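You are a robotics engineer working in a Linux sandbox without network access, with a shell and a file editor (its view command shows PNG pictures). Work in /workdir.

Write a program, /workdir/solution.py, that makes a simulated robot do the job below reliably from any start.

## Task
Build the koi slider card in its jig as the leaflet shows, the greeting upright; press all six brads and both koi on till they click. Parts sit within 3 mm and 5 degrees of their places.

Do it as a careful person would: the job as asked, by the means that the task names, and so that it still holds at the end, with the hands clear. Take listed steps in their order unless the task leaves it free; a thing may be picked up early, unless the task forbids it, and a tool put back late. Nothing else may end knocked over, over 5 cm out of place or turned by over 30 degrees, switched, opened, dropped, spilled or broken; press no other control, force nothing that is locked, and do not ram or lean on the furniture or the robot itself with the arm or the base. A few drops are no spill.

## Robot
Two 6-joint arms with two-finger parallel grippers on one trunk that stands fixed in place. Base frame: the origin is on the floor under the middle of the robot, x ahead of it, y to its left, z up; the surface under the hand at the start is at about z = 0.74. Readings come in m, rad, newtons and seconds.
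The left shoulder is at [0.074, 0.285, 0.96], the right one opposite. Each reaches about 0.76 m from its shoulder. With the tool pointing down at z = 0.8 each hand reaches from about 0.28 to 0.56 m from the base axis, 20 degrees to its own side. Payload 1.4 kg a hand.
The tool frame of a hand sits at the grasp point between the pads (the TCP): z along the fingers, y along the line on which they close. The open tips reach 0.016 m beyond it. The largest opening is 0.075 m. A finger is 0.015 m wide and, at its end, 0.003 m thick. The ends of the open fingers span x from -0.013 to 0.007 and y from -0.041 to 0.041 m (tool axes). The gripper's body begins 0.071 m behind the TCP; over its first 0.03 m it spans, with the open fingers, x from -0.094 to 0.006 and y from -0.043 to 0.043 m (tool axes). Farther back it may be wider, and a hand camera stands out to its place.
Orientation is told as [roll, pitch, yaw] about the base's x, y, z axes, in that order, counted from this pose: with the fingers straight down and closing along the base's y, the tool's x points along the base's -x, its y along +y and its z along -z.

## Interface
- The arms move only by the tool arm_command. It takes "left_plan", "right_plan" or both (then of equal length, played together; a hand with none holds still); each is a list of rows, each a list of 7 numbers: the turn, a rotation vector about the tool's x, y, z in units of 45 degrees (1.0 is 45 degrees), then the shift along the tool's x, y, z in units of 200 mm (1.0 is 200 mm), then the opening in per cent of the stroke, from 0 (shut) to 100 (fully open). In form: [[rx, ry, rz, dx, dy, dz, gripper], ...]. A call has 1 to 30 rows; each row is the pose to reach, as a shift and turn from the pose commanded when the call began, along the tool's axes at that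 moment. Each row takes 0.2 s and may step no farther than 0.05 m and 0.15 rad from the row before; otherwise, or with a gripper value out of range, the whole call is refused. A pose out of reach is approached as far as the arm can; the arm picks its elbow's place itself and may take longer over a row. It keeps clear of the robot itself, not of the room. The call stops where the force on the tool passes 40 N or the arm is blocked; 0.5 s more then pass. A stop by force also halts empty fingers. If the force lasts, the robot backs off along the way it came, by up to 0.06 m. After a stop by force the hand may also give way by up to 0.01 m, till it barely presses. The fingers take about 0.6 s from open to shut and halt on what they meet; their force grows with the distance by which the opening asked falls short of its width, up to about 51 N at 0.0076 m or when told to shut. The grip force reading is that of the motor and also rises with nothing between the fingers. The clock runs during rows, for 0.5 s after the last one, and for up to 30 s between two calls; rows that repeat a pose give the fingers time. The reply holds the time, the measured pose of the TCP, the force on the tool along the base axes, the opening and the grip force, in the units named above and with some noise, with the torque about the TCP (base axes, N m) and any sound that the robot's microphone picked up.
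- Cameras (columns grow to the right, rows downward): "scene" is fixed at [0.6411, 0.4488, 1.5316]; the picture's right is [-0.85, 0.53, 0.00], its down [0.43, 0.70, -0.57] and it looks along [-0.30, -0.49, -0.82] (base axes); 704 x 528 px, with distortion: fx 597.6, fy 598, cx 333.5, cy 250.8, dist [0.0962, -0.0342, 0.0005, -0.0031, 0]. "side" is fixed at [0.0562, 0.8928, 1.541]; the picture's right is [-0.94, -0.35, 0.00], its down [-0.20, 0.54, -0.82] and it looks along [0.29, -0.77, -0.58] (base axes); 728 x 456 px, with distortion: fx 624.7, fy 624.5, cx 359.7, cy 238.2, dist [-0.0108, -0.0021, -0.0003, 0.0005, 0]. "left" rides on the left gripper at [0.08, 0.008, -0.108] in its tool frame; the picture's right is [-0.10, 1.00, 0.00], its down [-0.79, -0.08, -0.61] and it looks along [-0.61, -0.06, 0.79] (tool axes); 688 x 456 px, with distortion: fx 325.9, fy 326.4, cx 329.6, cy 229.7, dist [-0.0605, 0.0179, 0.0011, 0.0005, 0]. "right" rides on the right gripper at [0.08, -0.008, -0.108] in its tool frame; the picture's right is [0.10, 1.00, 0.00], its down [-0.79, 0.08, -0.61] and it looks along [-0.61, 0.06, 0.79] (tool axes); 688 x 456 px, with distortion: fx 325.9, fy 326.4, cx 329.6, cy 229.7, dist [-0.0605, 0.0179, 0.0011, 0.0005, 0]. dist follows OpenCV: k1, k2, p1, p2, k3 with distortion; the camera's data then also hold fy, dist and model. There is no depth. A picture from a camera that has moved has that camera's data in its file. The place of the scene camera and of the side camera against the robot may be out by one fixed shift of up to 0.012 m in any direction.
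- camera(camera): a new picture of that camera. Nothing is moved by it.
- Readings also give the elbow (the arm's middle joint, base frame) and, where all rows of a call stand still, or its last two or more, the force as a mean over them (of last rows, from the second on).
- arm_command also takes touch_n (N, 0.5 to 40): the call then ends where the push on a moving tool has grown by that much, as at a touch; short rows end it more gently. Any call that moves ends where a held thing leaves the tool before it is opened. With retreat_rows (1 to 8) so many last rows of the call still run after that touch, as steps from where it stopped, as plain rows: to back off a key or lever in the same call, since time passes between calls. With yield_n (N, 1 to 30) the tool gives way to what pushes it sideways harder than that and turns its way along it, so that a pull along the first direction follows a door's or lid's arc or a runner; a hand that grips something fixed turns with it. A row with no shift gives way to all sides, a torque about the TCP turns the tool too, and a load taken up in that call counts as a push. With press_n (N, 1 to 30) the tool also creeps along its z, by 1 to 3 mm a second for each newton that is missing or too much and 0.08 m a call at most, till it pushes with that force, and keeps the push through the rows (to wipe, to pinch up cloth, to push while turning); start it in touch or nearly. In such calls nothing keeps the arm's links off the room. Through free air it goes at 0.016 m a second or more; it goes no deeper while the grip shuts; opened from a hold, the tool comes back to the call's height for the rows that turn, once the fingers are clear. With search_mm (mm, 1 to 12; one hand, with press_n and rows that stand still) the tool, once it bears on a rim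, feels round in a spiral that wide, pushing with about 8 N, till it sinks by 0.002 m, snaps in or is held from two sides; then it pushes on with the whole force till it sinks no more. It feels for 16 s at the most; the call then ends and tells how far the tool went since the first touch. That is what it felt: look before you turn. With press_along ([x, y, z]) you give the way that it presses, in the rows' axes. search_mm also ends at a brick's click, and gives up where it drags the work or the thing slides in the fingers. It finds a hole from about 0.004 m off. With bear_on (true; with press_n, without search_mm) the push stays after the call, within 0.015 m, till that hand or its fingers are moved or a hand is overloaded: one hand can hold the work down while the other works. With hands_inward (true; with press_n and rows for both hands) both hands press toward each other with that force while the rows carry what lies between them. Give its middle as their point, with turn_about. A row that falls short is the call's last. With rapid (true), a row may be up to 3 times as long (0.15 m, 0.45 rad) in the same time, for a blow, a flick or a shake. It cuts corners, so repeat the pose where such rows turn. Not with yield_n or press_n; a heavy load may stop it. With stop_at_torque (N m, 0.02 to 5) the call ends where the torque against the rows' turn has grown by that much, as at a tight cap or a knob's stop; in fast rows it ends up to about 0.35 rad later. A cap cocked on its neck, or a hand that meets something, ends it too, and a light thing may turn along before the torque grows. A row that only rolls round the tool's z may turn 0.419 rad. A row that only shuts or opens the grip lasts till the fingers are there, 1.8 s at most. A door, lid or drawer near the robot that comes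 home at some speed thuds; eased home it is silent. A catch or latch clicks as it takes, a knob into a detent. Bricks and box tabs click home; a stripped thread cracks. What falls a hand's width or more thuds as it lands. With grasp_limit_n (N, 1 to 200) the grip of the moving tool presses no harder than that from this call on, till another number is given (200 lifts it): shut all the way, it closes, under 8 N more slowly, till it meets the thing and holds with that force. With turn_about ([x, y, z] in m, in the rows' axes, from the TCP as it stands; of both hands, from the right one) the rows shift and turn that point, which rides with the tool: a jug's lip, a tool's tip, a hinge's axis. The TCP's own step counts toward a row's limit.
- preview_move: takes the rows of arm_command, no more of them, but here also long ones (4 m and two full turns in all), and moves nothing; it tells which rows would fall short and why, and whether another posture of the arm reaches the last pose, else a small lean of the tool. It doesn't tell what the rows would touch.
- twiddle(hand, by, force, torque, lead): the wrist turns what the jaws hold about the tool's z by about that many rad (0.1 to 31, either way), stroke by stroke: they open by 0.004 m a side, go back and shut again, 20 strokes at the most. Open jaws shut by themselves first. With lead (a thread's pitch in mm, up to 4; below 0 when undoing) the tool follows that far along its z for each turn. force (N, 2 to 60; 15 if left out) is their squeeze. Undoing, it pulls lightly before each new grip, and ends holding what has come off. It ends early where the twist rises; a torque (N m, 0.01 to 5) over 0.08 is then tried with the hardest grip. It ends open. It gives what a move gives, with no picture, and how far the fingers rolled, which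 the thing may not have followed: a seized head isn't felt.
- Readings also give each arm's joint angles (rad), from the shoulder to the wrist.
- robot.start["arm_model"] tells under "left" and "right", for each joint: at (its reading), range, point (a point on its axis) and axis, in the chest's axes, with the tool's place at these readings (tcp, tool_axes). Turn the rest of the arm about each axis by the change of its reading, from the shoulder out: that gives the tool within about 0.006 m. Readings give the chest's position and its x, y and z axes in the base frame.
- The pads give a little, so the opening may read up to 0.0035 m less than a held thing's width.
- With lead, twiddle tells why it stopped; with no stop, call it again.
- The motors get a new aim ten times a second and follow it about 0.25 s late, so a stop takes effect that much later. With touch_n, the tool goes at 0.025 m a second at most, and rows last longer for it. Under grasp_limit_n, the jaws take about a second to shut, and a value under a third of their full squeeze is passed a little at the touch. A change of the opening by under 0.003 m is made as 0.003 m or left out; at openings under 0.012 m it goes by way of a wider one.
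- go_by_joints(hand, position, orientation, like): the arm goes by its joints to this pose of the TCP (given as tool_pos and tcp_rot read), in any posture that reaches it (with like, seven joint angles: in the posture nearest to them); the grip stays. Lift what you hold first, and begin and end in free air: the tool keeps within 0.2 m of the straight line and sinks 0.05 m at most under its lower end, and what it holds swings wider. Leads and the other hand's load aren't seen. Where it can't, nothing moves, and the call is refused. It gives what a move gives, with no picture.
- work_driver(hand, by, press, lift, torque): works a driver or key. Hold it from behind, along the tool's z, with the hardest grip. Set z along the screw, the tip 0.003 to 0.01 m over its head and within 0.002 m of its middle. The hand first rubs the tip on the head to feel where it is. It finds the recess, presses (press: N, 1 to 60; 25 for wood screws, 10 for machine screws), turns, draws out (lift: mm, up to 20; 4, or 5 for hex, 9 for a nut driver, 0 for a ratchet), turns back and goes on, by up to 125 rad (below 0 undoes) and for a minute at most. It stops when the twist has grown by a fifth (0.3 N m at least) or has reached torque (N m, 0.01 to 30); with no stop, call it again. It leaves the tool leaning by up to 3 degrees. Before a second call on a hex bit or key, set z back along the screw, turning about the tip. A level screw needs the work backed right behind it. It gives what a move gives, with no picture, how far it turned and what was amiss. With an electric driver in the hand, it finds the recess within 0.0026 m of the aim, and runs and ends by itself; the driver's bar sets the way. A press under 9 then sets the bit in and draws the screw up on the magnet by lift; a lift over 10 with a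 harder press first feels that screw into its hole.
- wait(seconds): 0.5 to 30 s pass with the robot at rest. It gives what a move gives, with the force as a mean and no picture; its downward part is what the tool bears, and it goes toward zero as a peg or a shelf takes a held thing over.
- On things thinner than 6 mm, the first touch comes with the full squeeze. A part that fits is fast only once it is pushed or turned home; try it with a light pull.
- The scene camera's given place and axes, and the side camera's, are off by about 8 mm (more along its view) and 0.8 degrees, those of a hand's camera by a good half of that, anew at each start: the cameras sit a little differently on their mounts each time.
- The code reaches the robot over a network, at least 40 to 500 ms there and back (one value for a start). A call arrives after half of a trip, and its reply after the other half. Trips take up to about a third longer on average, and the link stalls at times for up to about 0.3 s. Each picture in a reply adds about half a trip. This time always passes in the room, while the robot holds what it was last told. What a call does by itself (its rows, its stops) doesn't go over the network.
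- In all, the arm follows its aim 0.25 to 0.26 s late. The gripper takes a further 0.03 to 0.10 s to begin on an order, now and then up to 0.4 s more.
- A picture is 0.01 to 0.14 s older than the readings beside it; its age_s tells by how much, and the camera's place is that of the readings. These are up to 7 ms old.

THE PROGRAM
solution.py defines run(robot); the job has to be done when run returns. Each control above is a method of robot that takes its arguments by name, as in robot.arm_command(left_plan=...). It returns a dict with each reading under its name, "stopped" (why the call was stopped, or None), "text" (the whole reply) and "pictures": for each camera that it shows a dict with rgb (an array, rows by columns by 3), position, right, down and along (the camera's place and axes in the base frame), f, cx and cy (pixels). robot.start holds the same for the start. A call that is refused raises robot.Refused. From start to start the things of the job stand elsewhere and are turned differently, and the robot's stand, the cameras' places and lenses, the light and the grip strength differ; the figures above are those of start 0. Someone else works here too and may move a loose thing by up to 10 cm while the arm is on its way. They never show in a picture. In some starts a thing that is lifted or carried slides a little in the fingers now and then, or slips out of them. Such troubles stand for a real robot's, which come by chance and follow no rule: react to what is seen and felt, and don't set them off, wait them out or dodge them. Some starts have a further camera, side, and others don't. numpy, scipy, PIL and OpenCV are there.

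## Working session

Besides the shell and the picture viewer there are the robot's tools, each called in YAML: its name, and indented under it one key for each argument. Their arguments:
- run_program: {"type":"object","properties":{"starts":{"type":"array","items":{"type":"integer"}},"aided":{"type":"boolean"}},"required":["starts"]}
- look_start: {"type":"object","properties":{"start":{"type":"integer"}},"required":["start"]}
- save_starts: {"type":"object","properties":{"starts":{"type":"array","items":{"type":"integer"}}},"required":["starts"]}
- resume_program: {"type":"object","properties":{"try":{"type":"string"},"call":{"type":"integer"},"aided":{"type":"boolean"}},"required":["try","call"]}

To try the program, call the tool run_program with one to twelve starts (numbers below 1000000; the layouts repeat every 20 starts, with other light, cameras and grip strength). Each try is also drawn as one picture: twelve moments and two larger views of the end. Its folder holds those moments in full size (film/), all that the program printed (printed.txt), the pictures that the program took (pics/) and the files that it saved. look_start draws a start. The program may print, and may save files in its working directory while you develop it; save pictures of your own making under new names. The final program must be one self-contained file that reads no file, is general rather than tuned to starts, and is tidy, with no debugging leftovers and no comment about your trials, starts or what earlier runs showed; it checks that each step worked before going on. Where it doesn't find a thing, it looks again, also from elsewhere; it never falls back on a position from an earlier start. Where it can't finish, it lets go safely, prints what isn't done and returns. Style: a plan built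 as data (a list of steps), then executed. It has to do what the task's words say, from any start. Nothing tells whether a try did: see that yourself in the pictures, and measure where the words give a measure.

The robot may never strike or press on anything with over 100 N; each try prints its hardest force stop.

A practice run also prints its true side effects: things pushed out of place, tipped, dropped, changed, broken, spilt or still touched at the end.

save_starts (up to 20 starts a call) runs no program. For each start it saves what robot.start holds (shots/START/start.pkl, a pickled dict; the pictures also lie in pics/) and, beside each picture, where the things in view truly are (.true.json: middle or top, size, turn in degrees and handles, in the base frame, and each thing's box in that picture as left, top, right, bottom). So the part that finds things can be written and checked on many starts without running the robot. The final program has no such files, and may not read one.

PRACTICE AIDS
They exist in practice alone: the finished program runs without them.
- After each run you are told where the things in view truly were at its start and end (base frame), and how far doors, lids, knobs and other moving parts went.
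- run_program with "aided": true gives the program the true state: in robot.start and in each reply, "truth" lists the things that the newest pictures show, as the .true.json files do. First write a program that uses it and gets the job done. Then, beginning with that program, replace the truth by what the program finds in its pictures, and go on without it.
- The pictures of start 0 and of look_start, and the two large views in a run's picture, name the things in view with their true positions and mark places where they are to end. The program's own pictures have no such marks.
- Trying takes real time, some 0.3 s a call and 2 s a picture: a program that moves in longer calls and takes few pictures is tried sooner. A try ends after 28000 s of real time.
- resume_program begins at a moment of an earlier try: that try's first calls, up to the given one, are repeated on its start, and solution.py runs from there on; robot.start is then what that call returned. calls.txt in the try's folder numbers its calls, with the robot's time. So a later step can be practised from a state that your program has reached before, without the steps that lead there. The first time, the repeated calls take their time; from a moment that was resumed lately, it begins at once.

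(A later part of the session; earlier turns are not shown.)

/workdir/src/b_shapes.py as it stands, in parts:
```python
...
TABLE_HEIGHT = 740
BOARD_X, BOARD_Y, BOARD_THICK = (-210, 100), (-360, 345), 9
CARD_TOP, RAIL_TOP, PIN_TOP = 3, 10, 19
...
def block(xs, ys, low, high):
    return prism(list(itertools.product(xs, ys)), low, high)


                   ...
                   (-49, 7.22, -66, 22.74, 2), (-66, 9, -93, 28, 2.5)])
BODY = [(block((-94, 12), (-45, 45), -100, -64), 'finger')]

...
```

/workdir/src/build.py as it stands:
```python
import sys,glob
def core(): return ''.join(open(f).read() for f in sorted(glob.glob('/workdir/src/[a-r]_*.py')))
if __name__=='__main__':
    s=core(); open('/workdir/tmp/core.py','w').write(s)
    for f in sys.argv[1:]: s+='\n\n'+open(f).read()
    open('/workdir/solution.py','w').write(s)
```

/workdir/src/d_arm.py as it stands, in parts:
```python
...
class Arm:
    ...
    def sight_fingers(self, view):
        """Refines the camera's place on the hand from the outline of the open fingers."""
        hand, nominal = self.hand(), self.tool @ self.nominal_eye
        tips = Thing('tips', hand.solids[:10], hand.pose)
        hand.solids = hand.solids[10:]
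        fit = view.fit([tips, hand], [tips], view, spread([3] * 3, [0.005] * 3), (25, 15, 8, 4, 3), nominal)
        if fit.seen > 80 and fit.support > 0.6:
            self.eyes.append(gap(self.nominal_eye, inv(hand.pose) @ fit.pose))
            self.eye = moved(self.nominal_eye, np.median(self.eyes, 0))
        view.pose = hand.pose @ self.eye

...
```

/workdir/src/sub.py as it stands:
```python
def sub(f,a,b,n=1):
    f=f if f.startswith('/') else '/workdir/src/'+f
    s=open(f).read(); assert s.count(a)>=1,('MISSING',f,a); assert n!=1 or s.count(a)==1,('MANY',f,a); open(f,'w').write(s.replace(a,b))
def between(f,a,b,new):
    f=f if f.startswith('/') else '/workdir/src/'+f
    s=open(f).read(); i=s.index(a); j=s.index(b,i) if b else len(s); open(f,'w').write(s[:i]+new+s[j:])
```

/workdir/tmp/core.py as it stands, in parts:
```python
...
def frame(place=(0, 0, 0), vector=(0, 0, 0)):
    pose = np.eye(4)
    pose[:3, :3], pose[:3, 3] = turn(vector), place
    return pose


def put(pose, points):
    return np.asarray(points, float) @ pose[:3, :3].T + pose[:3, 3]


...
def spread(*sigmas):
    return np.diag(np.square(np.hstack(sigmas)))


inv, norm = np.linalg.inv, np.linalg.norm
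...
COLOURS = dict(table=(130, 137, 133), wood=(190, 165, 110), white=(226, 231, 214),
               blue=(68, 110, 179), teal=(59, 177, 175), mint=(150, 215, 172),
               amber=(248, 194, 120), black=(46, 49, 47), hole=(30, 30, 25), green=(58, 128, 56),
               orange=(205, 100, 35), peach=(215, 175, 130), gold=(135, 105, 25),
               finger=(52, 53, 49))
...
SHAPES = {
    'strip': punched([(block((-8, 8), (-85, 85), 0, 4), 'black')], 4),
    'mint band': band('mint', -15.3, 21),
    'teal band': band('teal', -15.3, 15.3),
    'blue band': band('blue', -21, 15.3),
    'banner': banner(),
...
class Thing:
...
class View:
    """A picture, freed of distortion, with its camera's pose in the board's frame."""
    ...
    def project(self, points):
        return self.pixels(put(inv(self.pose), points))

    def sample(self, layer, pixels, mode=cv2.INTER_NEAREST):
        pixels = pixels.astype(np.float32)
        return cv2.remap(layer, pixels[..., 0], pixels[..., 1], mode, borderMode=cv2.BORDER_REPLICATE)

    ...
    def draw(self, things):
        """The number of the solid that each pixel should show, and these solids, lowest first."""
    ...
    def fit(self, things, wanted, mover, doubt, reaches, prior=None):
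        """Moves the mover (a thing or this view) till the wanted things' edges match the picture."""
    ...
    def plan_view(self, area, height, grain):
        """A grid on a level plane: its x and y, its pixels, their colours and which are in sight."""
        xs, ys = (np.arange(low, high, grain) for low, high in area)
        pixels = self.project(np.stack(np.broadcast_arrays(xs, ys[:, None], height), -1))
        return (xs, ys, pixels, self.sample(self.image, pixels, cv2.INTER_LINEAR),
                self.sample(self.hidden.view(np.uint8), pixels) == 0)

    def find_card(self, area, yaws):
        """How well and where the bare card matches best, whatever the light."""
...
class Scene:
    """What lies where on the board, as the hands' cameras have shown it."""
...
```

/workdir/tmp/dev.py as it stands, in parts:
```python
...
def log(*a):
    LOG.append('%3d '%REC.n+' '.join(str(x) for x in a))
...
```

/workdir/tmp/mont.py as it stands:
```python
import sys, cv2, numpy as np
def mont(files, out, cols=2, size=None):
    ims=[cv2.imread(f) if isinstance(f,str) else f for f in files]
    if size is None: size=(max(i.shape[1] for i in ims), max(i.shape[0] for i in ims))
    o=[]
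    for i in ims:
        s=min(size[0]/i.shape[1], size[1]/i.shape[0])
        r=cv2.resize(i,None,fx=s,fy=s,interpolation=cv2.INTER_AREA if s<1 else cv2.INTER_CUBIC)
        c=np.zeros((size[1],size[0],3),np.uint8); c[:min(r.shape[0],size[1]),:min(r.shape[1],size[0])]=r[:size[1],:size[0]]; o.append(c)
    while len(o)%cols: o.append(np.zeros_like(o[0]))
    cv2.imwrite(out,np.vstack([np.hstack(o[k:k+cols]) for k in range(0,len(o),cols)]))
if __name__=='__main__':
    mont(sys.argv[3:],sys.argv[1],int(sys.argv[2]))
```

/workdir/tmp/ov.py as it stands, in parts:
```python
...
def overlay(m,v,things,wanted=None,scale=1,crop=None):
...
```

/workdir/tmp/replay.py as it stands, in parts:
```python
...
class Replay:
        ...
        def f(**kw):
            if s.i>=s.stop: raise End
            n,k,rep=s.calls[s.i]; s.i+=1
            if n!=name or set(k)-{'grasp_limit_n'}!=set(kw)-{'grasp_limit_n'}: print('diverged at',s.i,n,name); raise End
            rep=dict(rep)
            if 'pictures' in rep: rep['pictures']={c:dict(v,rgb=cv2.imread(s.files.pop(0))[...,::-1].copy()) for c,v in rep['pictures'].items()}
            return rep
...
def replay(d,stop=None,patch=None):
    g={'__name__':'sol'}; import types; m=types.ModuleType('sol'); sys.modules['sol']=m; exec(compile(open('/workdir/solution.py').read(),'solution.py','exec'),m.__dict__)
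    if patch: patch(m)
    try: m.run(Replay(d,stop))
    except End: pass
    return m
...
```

View /workdir/tmp/m1.png

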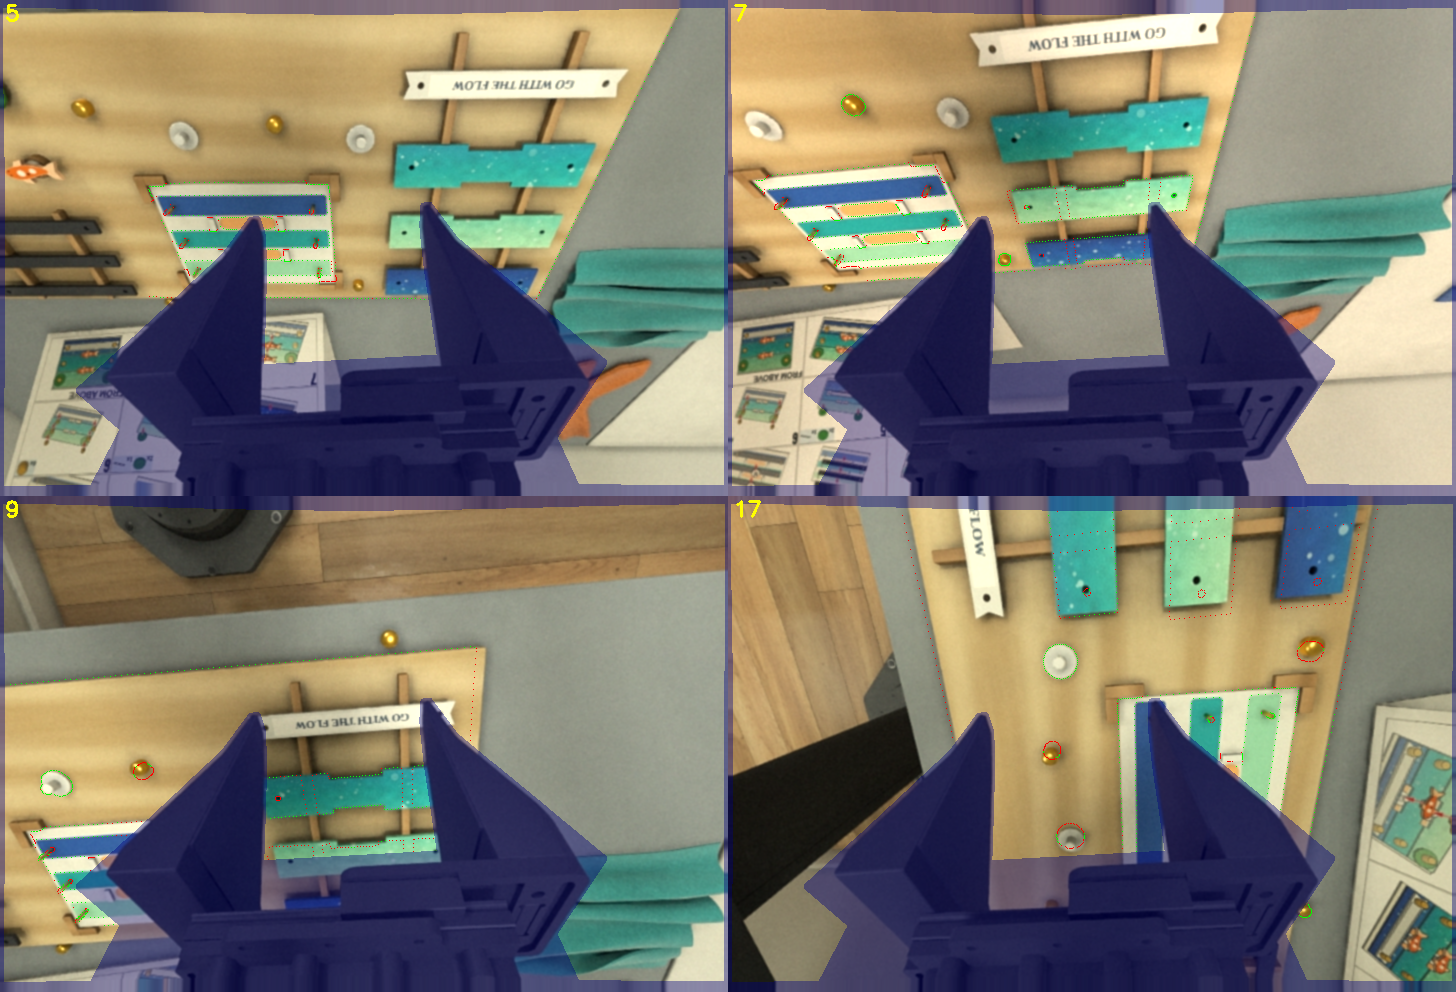

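```bash
cd /workdir/src; python3 - <<'E'
from sub import *
sub('b_shapes.py',"(-360, 345)","(-360, 360)")
sub('b_shapes.py',"block((-94, 12), (-45, 45), -100, -64)","block((-94, 8), (-45, 45), -100, -66)")
sub('d_arm.py',"spread([3] * 3, [0.005] * 3)","spread([4.5] * 3, [0.005] * 3)")
E
python3 build.py ../tmp/dev.py ../tmp/x_survey.py; cd ../tmp; (python3 replay.py ../runs/011_start6 > o1.txt &  python3 replay.py ../runs/011_start9 > o2.txt; wait); cut -c1-200 o1.txt o2.txt | sed 's/local err.*//' | grep -v '\[\['
```

```text
  2 stand [581.0, 106.0, 749.0, 0.0, 0.0, 0.0]
  5 cam left seen 629 sup 0.79 model err [-3.9, 11.1, 1.0, 3.4, -1.9, 87.6] 
  7 cam left seen 686 sup 0.76 model err [5.4, -1.6, -0.0, -12.9, 0.7, -4.0] 
  9 cam left seen 311 sup 0.78 model err [2.0, 0.3, -1.0, 3.1, -4.1, -4.9] 
 11 cam left seen 120 sup 0.97 model err [2.0, -0.1, -0.2, 2.6, 2.5, -1.0] 
 13 cam left seen 276 sup 0.79 model err [-2.8, -2.3, -0.7, -1.0, 0.0, -2.8] 
 15 cam left seen 442 sup 0.89 model err [-1.5, 0.1, -0.5, 1.2, 3.1, -2.1] 
 17 cam left seen 359 sup 0.89 model err [-1.5, 1.5, -0.6, 4.4, -1.2, 1.3] 
 19 cam left seen 476 sup 0.84 model err [-2.2, -0.5, -0.9, 2.4, 3.1, -0.6] 
 21 cam left seen 437 sup 0.78 model err [0.7, 0.7, -0.1, 0.3, -1.6, 4.7] 
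 23 cam left seen 236 sup 0.87 model err [-1.0, -0.4, -0.3, 0.6, 3.1, -3.5] 
 28 cam right seen 463 sup 0.78 model err [-6.7, 11.0, 0.4, 24.8, 0.1, 17.1] 
 30 cam right seen 719 sup 0.74 model err [-1.2, -0.1, 0.3, -2.2, 2.6, 9.0] 
 32 cam right seen 403 sup 0.78 model err [-2.2, 2.1, -2.5, 6.8, 7.9, 0.8] 
 34 cam right seen 112 sup 0.96 model err [-0.4, -2.2, -0.8, 3.7, 6.6, -0.4] 
 36 cam right seen 89 sup 0.99 model err [0.3, 0.5, -1.1, 2.4, 4.7, -2.1] 
 38 cam right seen 239 sup 0.82 model err [-0.2, -0.2, 2.1, 3.6, -1.9, 0.6] 
 40 cam right seen 138 sup 0.90 model err [2.3, -0.9, -2.9, -5.3, 2.7, -3.2] 
 42 cam right seen 575 sup 0.81 model err [0.1, -2.4, 0.5, 0.2, -4.8, -1.3] 
 44 cam right seen 335 sup 0.72 model err [-2.5, -0.4, -2.7, -4.7, 5.9, 2.2] 
 46 cam right seen 168 sup 0.82 model err [-1.2, -0.6, -0.1, -0.8, 2.1, -0.1] 
 46 mint band [-14.8, 244.7, 10.0, 0.0, 0.0, -0.2]
 46 teal band [-89.8, 244.8, 9.9, 0.0, 0.0, 0.1]
 46 blue band [60.3, 244.8, 10.0, 0.0, 0.0, -0.2]
 46 brad [72.7, 121.5, -0.0, 0.0, -0.0, -4.8]
 46 brad [-127.4, 45.7, 0.0, 0.0, -0.0, -0.4]
 46 banner [-160.1, 244.8, 10.0, 0.0, -0.0, -0.0]
 46 slider [-116.8, -39.8, -0.0, 0.0, 0.0, 10.1]
 46 brad [-222.8, 279.6, -0.0, 0.0, 0.0, -7.7]
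 46 slider [-112.9, 122.7, -0.0, -0.0, -0.0, -1.2]
 46 brad [-214.9, 268.6, 0.0, 0.0, -0.0, 5.6]
 46 brad [109.0, -134.3, -9.0, 0.0, 0.0, 0.2]
 46 strip [-23.3, -264.2, 0.0, 0.0, -0.0, -0.1]
 46 brad [-231.3, -103.7, -9.0, -0.0, -0.0, -4.9]
 46 strip [24.2, -244.9, 10.0, -0.0, -0.0, 0.0]
 46 strip [-23.7, -244.7, 10.0, 0.0, 0.0, 0.1]
 46 lily pad [-159.6, -189.8, 10.0, -0.0, 0.0, -1.1]
 46 lily pad [-159.5, -289.3, 10.0, 0.0, 0.0, 1.8]
 46 missing ['koi']
 46 [ -6.52  12.25   2.44   4.52  -3.87  73.92   0.     0.36  -0.96  10.36   4.64  -0.84  -2.17  10.93   6.2    4.31 -15.9   -4.35  -0.03   0.13  -1.29   1.22  -3.09  -8.36]
 46 [  0.02 -22.73  38.96  -8.97 -37.84 -20.11   0.     1.63  -2.54   8.74   0.91  -0.08   3.65   5.81   3.4   -5.32 -18.68  -4.75  -0.52   0.73  -2.36   1.43  -5.19  -3.04]
 46 cpu 37 real 37
  2 stand [542.0, 115.0, 749.0, 0.0, 0.0, 0.0]
  5 cam left seen 681 sup 0.80 model err [6.6, -27.0, 1.1, 9.1, 38.9, 54.0] 
  7 cam left seen 672 sup 0.73 model err [4.5, -3.6, -4.9, -22.1, 5.4, -4.4] 
  9 cam left seen 386 sup 0.82 model err [0.7, -1.4, -4.0, -2.8, 2.3, -5.8] 
 11 cam left seen 112 sup 1.00 model err [0.9, -0.8, 0.3, 0.5, 3.6, -1.1] 
 13 cam left seen 260 sup 0.75 model err [-0.8, -2.0, -0.1, -1.4, -4.5, -2.2] 
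 15 cam left seen 395 sup 0.87 model err [0.1, 0.1, -0.0, -0.9, 0.7, -0.2] 
 17 cam left seen 550 sup 0.73 model err [-1.1, 1.1, -0.2, 5.0, 1.0, 0.3] 
 19 cam left seen 528 sup 0.85 model err [-1.3, -0.3, 0.0, 0.2, 1.2, -1.6] 
 21 cam left seen 476 sup 0.72 model err [-0.1, 1.0, -0.9, 1.4, 1.8, 3.9] 
 23 cam left seen 256 sup 0.79 model err [-1.1, -0.2, 0.4, -0.4, 2.5, -2.6] 
 28 cam right seen 663 sup 0.77 model err [6.0, -26.0, -1.0, 7.1, -39.6, 44.4] 
 30 cam right seen 757 sup 0.75 model err [-1.9, -0.5, 1.0, -6.2, 1.3, 2.6] 
 32 cam right seen 464 sup 0.79 model err [-1.3, 0.5, -1.3, 3.2, -2.0, 1.7] 
 34 cam right seen 158 sup 0.70 model err [-1.8, -1.5, 1.6, 1.8, -4.8, -0.9] 
 36 cam right seen 68 sup 0.97 model err [2.0, 0.7, 1.7, 5.1, -10.5, -1.1] 
 38 cam right seen 108 sup 0.74 model err [-1.9, -0.2, 1.6, 1.9, -2.9, 1.2] 
 40 cam right seen 189 sup 0.85 model err [-0.2, 0.2, -1.0, -1.8, 2.9, -3.1] 
 42 cam right seen 565 sup 0.80 model err [-2.2, -1.6, -0.3, -0.9, -4.1, 1.7] 
 44 cam right seen 352 sup 0.73 model err [0.4, -0.3, -0.2, 0.1, -2.1, -3.1] 
 46 cam right seen 272 sup 0.80 model err [-1.4, -0.1, -0.3, -1.2, 4.9, 4.1] 
 46 mint band [-14.6, 245.0, 10.1, 0.0, 0.0, -0.2]
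 46 teal band [-89.6, 245.0, 9.9, 0.0, 0.0, 0.1]
 46 blue band [60.4, 245.0, 10.0, 0.0, 0.0, -0.1]
 46 brad [-157.5, 29.9, 0.0, -0.0, -0.0, -2.8]
 46 banner [-159.9, 244.9, 10.1, -0.0, 0.0, -0.1]
 46 slider [-99.8, 78.2, -0.0, 0.0, -0.0, -3.3]
 46 brad [-219.1, 55.0, -0.0, -0.0, -0.0, 8.8]
 46 brad [-216.1, 124.1, 0.0, -0.0, -0.0, 2.5]
 46 slider [-116.8, -40.0, -0.1, 0.0, -0.0, 2.0]
 46 strip [-25.9, -261.4, 0.0, -0.0, -0.0, -0.1]
 46 strip [25.3, -261.4, 0.0, -0.0, 0.0, -0.0]
 46 strip [76.3, -273.6, 0.0, -0.0, -0.0, 0.3]
 46 brad [-57.2, -137.8, 0.0, -0.0, -0.0, 3.1]
 46 lily pad [-159.1, -190.0, 10.0, -0.0, 0.0, -3.6]
 46 lily pad [-159.0, -289.7, 10.0, 0.0, 0.0, 0.4]
 46 brad [98.6, -135.8, -0.0, -0.0, 0.0, 6.5]
 46 brad [-206.1, -214.2, 0.0, -0.0, -0.0, -1.4]
 46 missing ['koi']
 46 [  8.43  -3.47  17.16  33.85  -4.69  46.36   0.     0.68   0.61   8.41   6.29   0.26  22.4  -24.49   4.99  -0.63 -15.23   7.15  -0.52   0.32  -1.66  -0.09  -0.39  -5.51]
 46 [ -9.75 -10.88   2.28 -40.5    0.32 -37.8    0.     1.3    1.64   9.76   3.17  -0.74  -3.78 -22.92   5.32  -3.8  -18.58  12.62  -1.51   0.16  -0.18   2.16   2.19  -4.37]
 46 cpu 35 real 35
```

```bash
cd /workdir/tmp; cat > views.py <<'E'
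from ov import *
def views(d,stop=None,nodisc=True):
    V=[]
    def patch(m):
        ol=m.Scene.look
        def look(s,arm):
            v=ol(s,arm)
            if v is not None: v.n=m.REC.n; V.append(v)
            return v
        m.Scene.look=look
        if nodisc: m.Scene.discover=lambda s,v:None
    m=replay('../runs/'+d,stop,patch); return m,V
def best(m,V,p,n=3):
    o=[]
    for v in V:
        u=v.project(np.array(p,float)).astype(int); H,W=v.hidden.shape
        if 20<u[0]<W-20 and 20<u[1]<H-20 and not v.hidden[u[1]-10:u[1]+10,u[0]-10:u[0]+10].any(): o.append((np.linalg.norm(v.pose[:3,3]-p),v))
    return [x for x in sorted(o,key=lambda x:x[0])[:n]]
E
cat > t3.py <<'E'
from views import *
m,V=views('011_start6')
ims=[]
for k,p in(('koi',(-90,-190,8)),('koi',(-90,-290,8)),('lily pad',(-160,-190,10)),('slider',(-117,-40,0)),('brad',(-127.4,45.7,0))):
    t=m.Thing(k,m.SHAPES[k],m.frame(p))
    for d,v in best(m,V,p,3):
        t.pose=m.frame(p); f=v.fit([m.S.jig,t],[t],t,m.LEVEL,(6,3,3)); print(k,round(d),f.seen,round(f.support,2),np.round(t.pose[:3,3],1))
        r=int(326*(30 if k=='koi' else 20)/d); sc=int(np.ceil(120/r))
        ims.append(overlay(m,v,[m.S.jig,t],[t],sc,(m.put(t.pose,(0,0,5)),r)))
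        num,dr,col=v.draw([t]); print('    ',{c:np.median(v.image[(col==m.COLOURS[c]).all(1)[num]],0).round().tolist() for c in set(s[1] for s in t.solids) if (col==m.COLOURS[c]).all(1)[num].any()})
mont(ims,'m1.png',5,(270,270))
E
python3 t3.py
```

```text
koi 197 61 0.34 [ -89.5 -188.1    8. ]
     {'orange': [218.0, 115.0, 53.0], 'peach': [220.0, 181.0, 128.0], 'white': [145.0, 123.0, 86.0]}
koi 204 75 0.47 [ -90.7 -188.4    8. ]
     {'orange': [224.0, 122.0, 61.0], 'peach': [215.0, 165.0, 111.0], 'white': [110.0, 101.0, 79.0]}
koi 251 39 0.85 [ -88.1 -186.2    8. ]
     {'orange': [239.0, 139.0, 74.0], 'peach': [265.0, 228.0, 162.0], 'white': [231.0, 151.0, 91.0]}
koi 231 42 0.43 [ -86.1 -285.9    8. ]
     {'orange': [128.0, 67.0, 47.0], 'peach': [193.0, 164.0, 112.0], 'white': [135.0, 102.0, 67.0]}
koi 243 58 0.53 [ -88.1 -287.2    8. ]
     {'orange': [229.0, 118.0, 53.0], 'peach': [212.0, 172.0, 121.0], 'white': [141.0, 107.0, 66.0]}
koi 246 51 0.45 [ -88.7 -289.8    8. ]
     {'orange': [145.0, 80.0, 36.0], 'peach': [150.0, 120.0, 82.0], 'white': [107.0, 84.0, 53.0]}
lily pad 249 76 0.95 [-159.  -188.8    9.9]
     {'hole': [96.0, 126.0, 59.0], 'green': [84.0, 166.0, 72.0]}
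lily pad 260 63 0.97 [-159.4 -189.8   10. ]
     {'hole': [78.0, 105.0, 51.0], 'green': [76.0, 143.0, 64.0]}
lily pad 303 76 0.97 [-159.9 -189.4   10. ]
     {'hole': [85.0, 117.0, 54.0], 'green': [78.0, 144.0, 63.0]}
slider 212 60 1.0 [-116.9  -40.    -0.1]
     {'white': [206.0, 206.0, 180.0]}
slider 226 64 0.95 [-116.7  -39.5   -0. ]
     {'white': [217.0, 217.0, 186.0]}
slider 230 70 1.0 [-117.   -39.6   -0. ]
     {'white': [218.0, 211.0, 177.0]}
brad 187 59 0.97 [-128.5   45.4    0.1]
     {'gold': [155.0, 111.0, 29.0]}
brad 216 60 0.97 [-127.3   45.7    0. ]
     {'gold': [151.0, 108.0, 31.0]}
brad 230 59 0.98 [-128.7   46.5    0. ]
     {'gold': [144.0, 109.0, 33.0]}
```

View /workdir/tmp/m1.png

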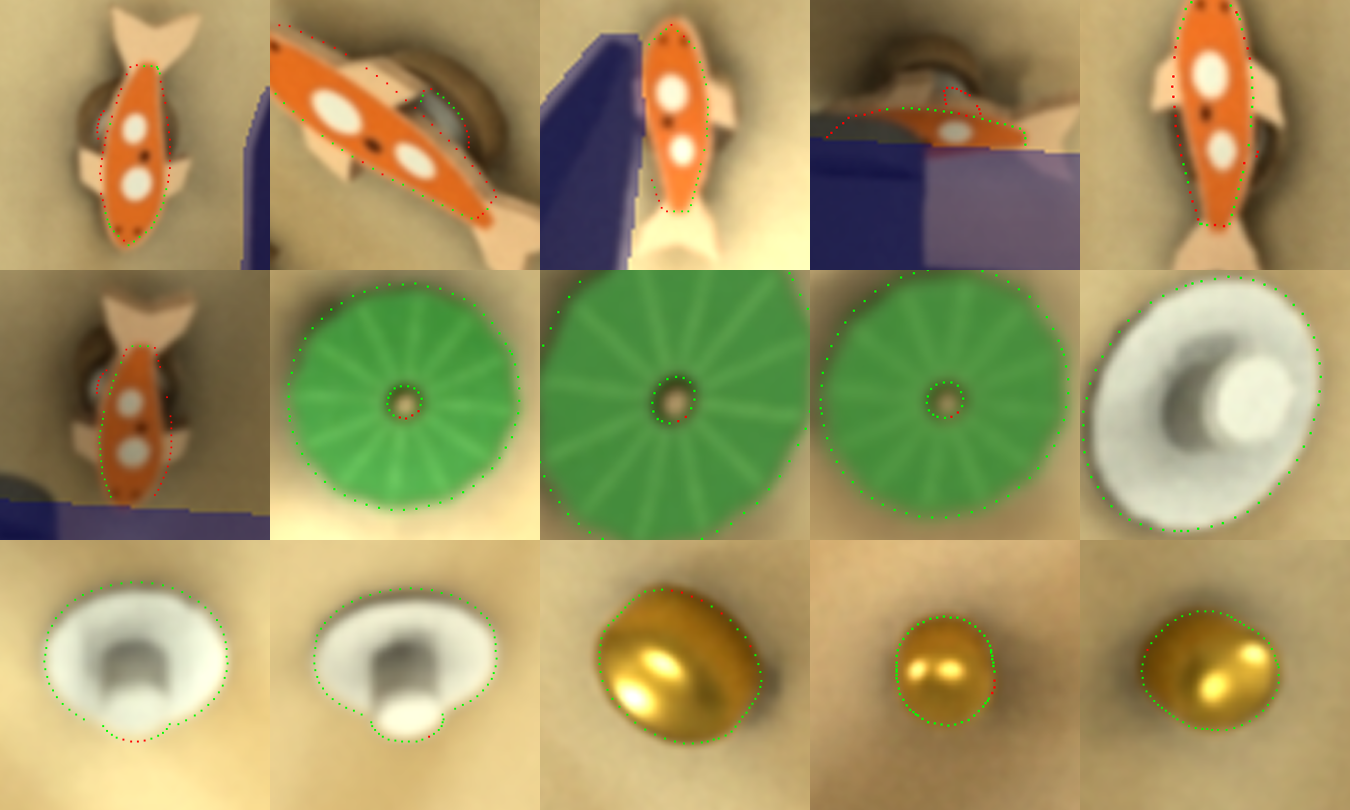

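```bash
cd /workdir/tmp; cat > t3.py <<'E'
from views import *
ims=[]
for d in('011_start6','011_start9'):
  m,V=views(d)
  for p in((-90,-190,17),(-90,-290,17)):
    c=[]
    for dd,v in best(m,V,p,20):
        r=v.pose[:3,3]-p; u=v.project(np.array(p,float)).astype(int)
        if not v.hidden[u[1]-35:u[1]+35,u[0]-35:u[0]+35].any(): c.append((dd/(r[2]/dd)**3,v))
    v=min(c,key=lambda x:x[0])[1]; print(v.n,np.round(v.pose[:3,3]-p))
    ys=np.arange(-32,32,0.1); xs=np.arange(-16,16,0.1)
    g=np.stack(np.broadcast_arrays(xs[:,None]+p[0],ys+p[1],17.),-1); im=v.sample(v.image,v.project(g),cv2.INTER_CUBIC)
    la=np.log(im.clip(1)); o=(la[...,0]-la[...,1])>0.42; 
    cs=max(cv2.findContours(o.astype(np.uint8),cv2.RETR_EXTERNAL,cv2.CHAIN_APPROX_NONE)[0],key=len)[:,0]; P=np.c_[xs[cs[:,1]],ys[cs[:,0]]]
    print(' y range',P[:,1].min().round(1),P[:,1].max().round(1),[(y,float(P[abs(P[:,1]-y)<.3,0].min().round(1)),float(P[abs(P[:,1]-y)<.3,0].max().round(1))) for y in(-20,-17,-13,-8,-3,3,9,14) if (abs(P[:,1]-y)<.3).any()])
    w=((la[...,0]-la[...,2])<0.5)&(cv2.fillPoly(np.zeros(o.shape,np.uint8),[cs],1)>0); n,l,st,cen=cv2.connectedComponentsWithStats(w.astype(np.uint8)); print('  spots',[(round(-16+c[1]/10,1),round(-32+c[0]/10,1),s[3]/10,s[2]/10) for s,c in zip(st[1:].tolist(),cen[1:].tolist()) if s[4]>300])
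    im=im.clip(0,255).astype(np.uint8)[...,::-1].copy(); im[10::50,20::10]=0; im[::10,20::50]=0; im[160,::3]=255; im[::3,320]=255; ims.append(im)
mont(ims,'m1.png',2)
E
python3 t3.py
```

```text
38 [-39.  57. 176.]
 y range -22.1 18.4 [(-20, -1.7, 4.3), (-17, -3.2, 6.1), (-13, -4.5, 7.2), (-8, -5.3, 7.4), (-3, -5.9, 6.7), (3, -6.1, 5.7), (9, -5.0, 3.9), (14, -3.8, 2.6)]
  spots [(-0.8, 4.5, 4.5, 5.8), (1.6, -7.5, 5.8, 6.8)]
40 [-37.  30. 229.]
 y range -20.9 19.6 [(-20, -0.5, 4.2), (-17, -1.8, 6.3), (-13, -3.6, 7.7), (-8, -4.4, 8.2), (-3, -5.1, 7.5), (3, -5.8, 6.8), (9, -4.9, 5.1), (14, -3.9, 3.5)]
  spots [(-0.1, 5.6, 4.7, 5.6), (2.3, -6.3, 5.7, 6.8)]
38 [-74. -22. 181.]
 y range -22.1 18.5 [(-20, -1.3, 4.9), (-17, -2.7, 6.6), (-13, -4.0, 7.7), (-8, -4.8, 7.9), (-3, -5.3, 7.2), (3, -5.5, 5.7), (9, -4.5, 4.0), (14, -3.1, 3.0)]
  spots [(-0.2, 4.4, 4.6, 5.9), (2.0, -7.5, 6.0, 6.9)]
40 [-47.  -7. 238.]
 y range -21.5 19.0 [(-20, -0.5, 4.6), (-17, -2.2, 6.4), (-13, -3.6, 7.8), (-8, -4.6, 8.1), (-3, -5.3, 7.3), (3, -5.5, 6.9), (9, -4.7, 4.5), (14, -3.5, 3.2)]
  spots [(-0.2, 5.0, 4.1, 5.6), (2.2, -6.9, 5.9, 6.7)]
```

View /workdir/tmp/m1.png

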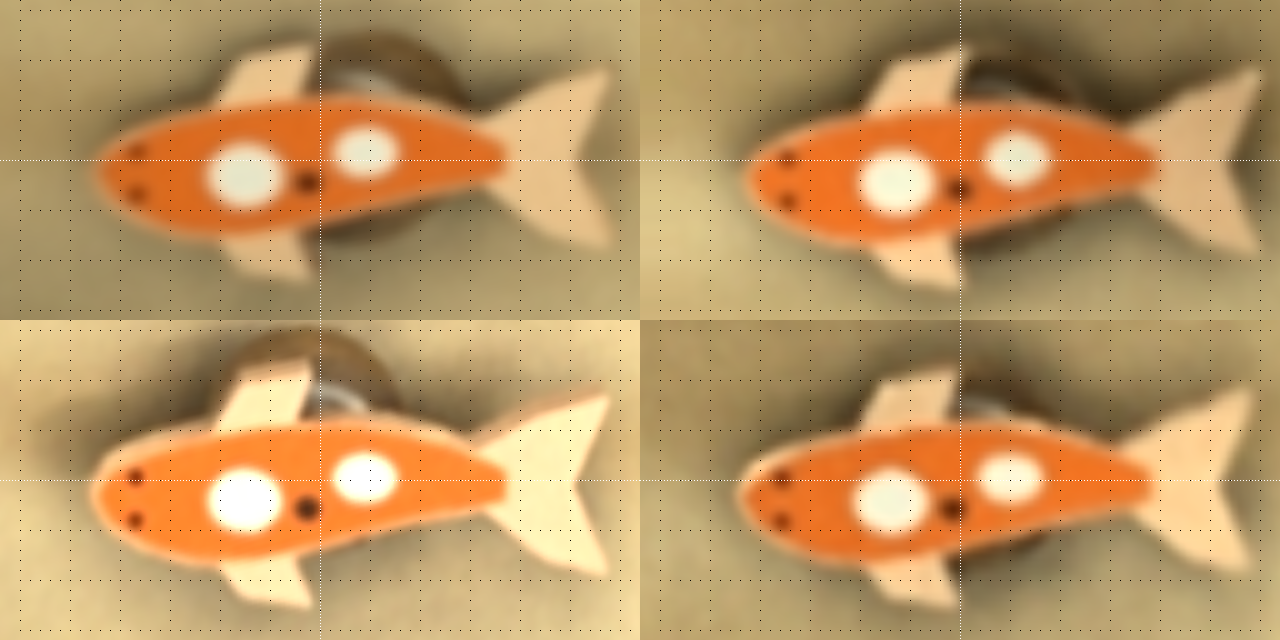

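```bash
cd /workdir/tmp; cat > t3.py <<'E'
from views import *
m,V=views('011_start6')
def ray(v,u): return v.pose[:3,:3]@np.r_[(np.array(u)-v.centre)/v.focal,1]
v=[v for v in V if v.n==17][0]; o=v.pose[:3,3]; r=ray(v,(650,210)); p=o+r*(-9-o[2])/r[2]; r=ray(v,(722,199)); q=o+r*(p[1]-o[1])/r[1]; print(p,q)
v=[v for v in V if v.n==5][0]; o=v.pose[:3,3]
for u in((323,313),(52,333)): r=ray(v,u); print(o+r*(-9-o[2])/r[2])
ims=[]
off=[(0,0),(0,.15),(-.1,0),(.1,0),(.05,.05),(0,.05),(.1,.15),(0,.05),(.05,.05),(.05,.2),(.05,.15),(.05,0),(0,.1),(0,.2),(-.05,0),(-.05,0),(.05,.1),(0,.2),(-.05,0),(0,.15)]
for i in range(20):
    st=pickle.load(open(f'shots/{i}/start.pkl','rb')); v=m.View(st['pictures']['side']); v.pose=m.frame((-487-off[i][0]*1e3,55-off[i][1]*1e3,-749))@v.pose
    s,p=v.find_card(((-220,220),(-220,220)),[0]); 
    if s>0.6: v.pose=m.inv(p)@v.pose
    im=v.plan_view(((60,300),(-330,330)),-9,2)[3].clip(0,255).astype(np.uint8)[...,::-1].copy(); im[::4,45]=(0,0,255); im[::4,20]=(255,0,0); ims.append(im)
mont(ims,'m1.png',10)
E
python3 t3.py
```

```text
[139.87  70.18  -9.  ] [215.94  70.18 -32.34]
[140.87  72.56  -9.  ]
[ 183.96 -343.97   -9.  ]
```

View /workdir/tmp/m1.png

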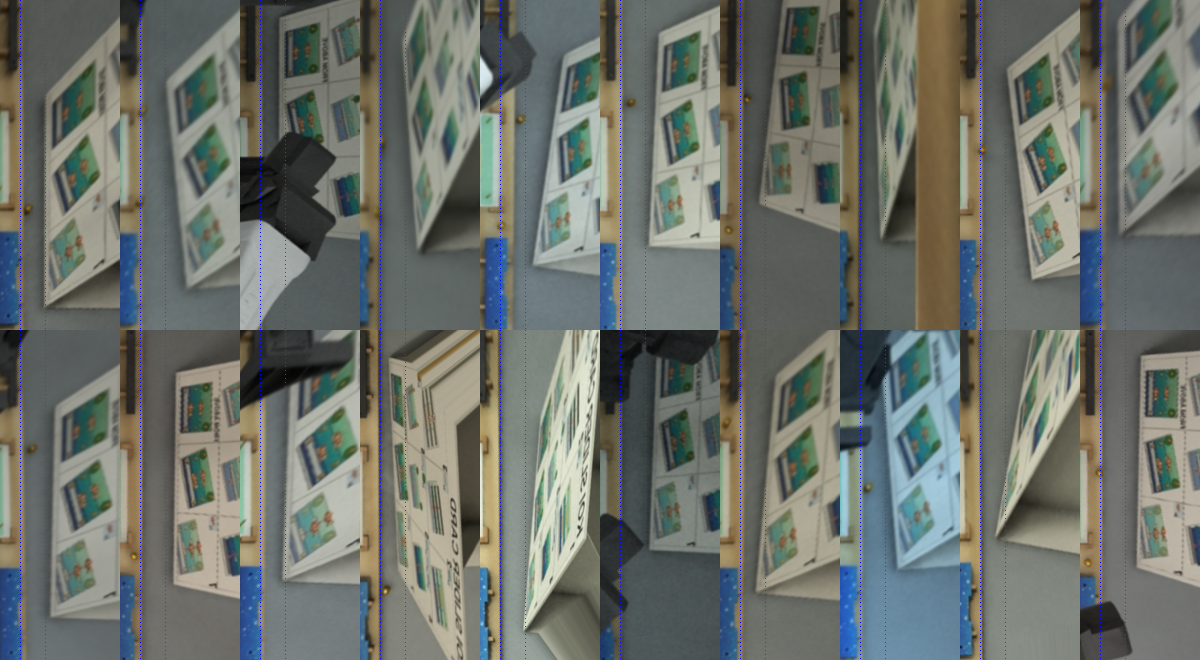

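```bash
cd /workdir/tmp; cat > t3.py <<'E'
from views import *
m,V=views('011_start6',20)
def ray(v,u): return v.pose[:3,:3]@np.r_[(np.array(u)-v.centre)/v.focal,1]
n=np.array([0.103,-0.995,0]); p=np.array([140.4,71.4,-9])
for k,u in((17,(722,199)),(5,(326,360)),(7,(1007-728,385))):
    v=[v for v in V if v.n==k][0]; o=v.pose[:3,3]; r=ray(v,u); q=o+r*((p-o)@n)/(r@n); print(q-p)
mont([cv2.resize(v.image.clip(0,255).astype(np.uint8)[280:420,230:370,::-1],None,fx=3,fy=3) for v in V[:2]],'m1.png',2)
E
python3 t3.py
```

```text
[49.28  5.1   2.39]
[50.99  5.28 43.08]
[135.56  14.03  91.07]
```

View /workdir/tmp/m1.png

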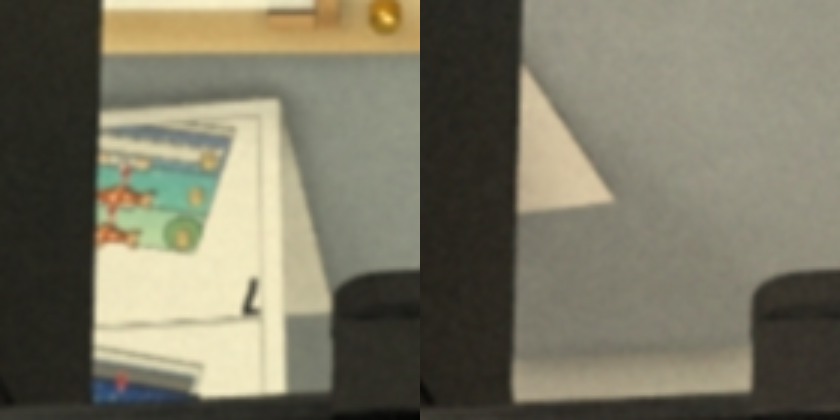

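```bash
cd /workdir/tmp; cat > t3.py <<'E'
from core import *
import pickle
st=pickle.load(open('shots/0/start.pkl','rb')); pic=st['pictures']['scene']; v=View(pic); v.pose=frame((-487,55,-749))@v.pose
s,p=v.find_card(((-220,220),(-220,220)),[0]); v.pose=inv(p)@v.pose; o=v.pose[:3,3]
K=np.array([[pic['f'],0,pic['cx']],[0,pic['fy'],pic['cy']],[0,0,1]])
def ray(u): return v.pose[:3,:3]@np.r_[cv2.undistortPoints(np.array([[u]],float),K,pic['dist'])[0,0],1]
r=ray((238,480)); a=o+r*(-9-o[2])/r[2]; r=ray((85,233)); b=o+r*(-9-o[2])/r[2]; print(a,b); n=(b-a)/norm(b-a)
r=ray((27,497)); q=o+r*((a-o)@n)/(r@n); print(q-a,norm(q-a))
E
python3 t3.py
```

```text
[151.5408551  292.65999048  -9.        ] [ 188.0820143  -184.13475463   -9.        ]
[141.33505986  10.83180336 294.59984417] 326.92811945908784
```

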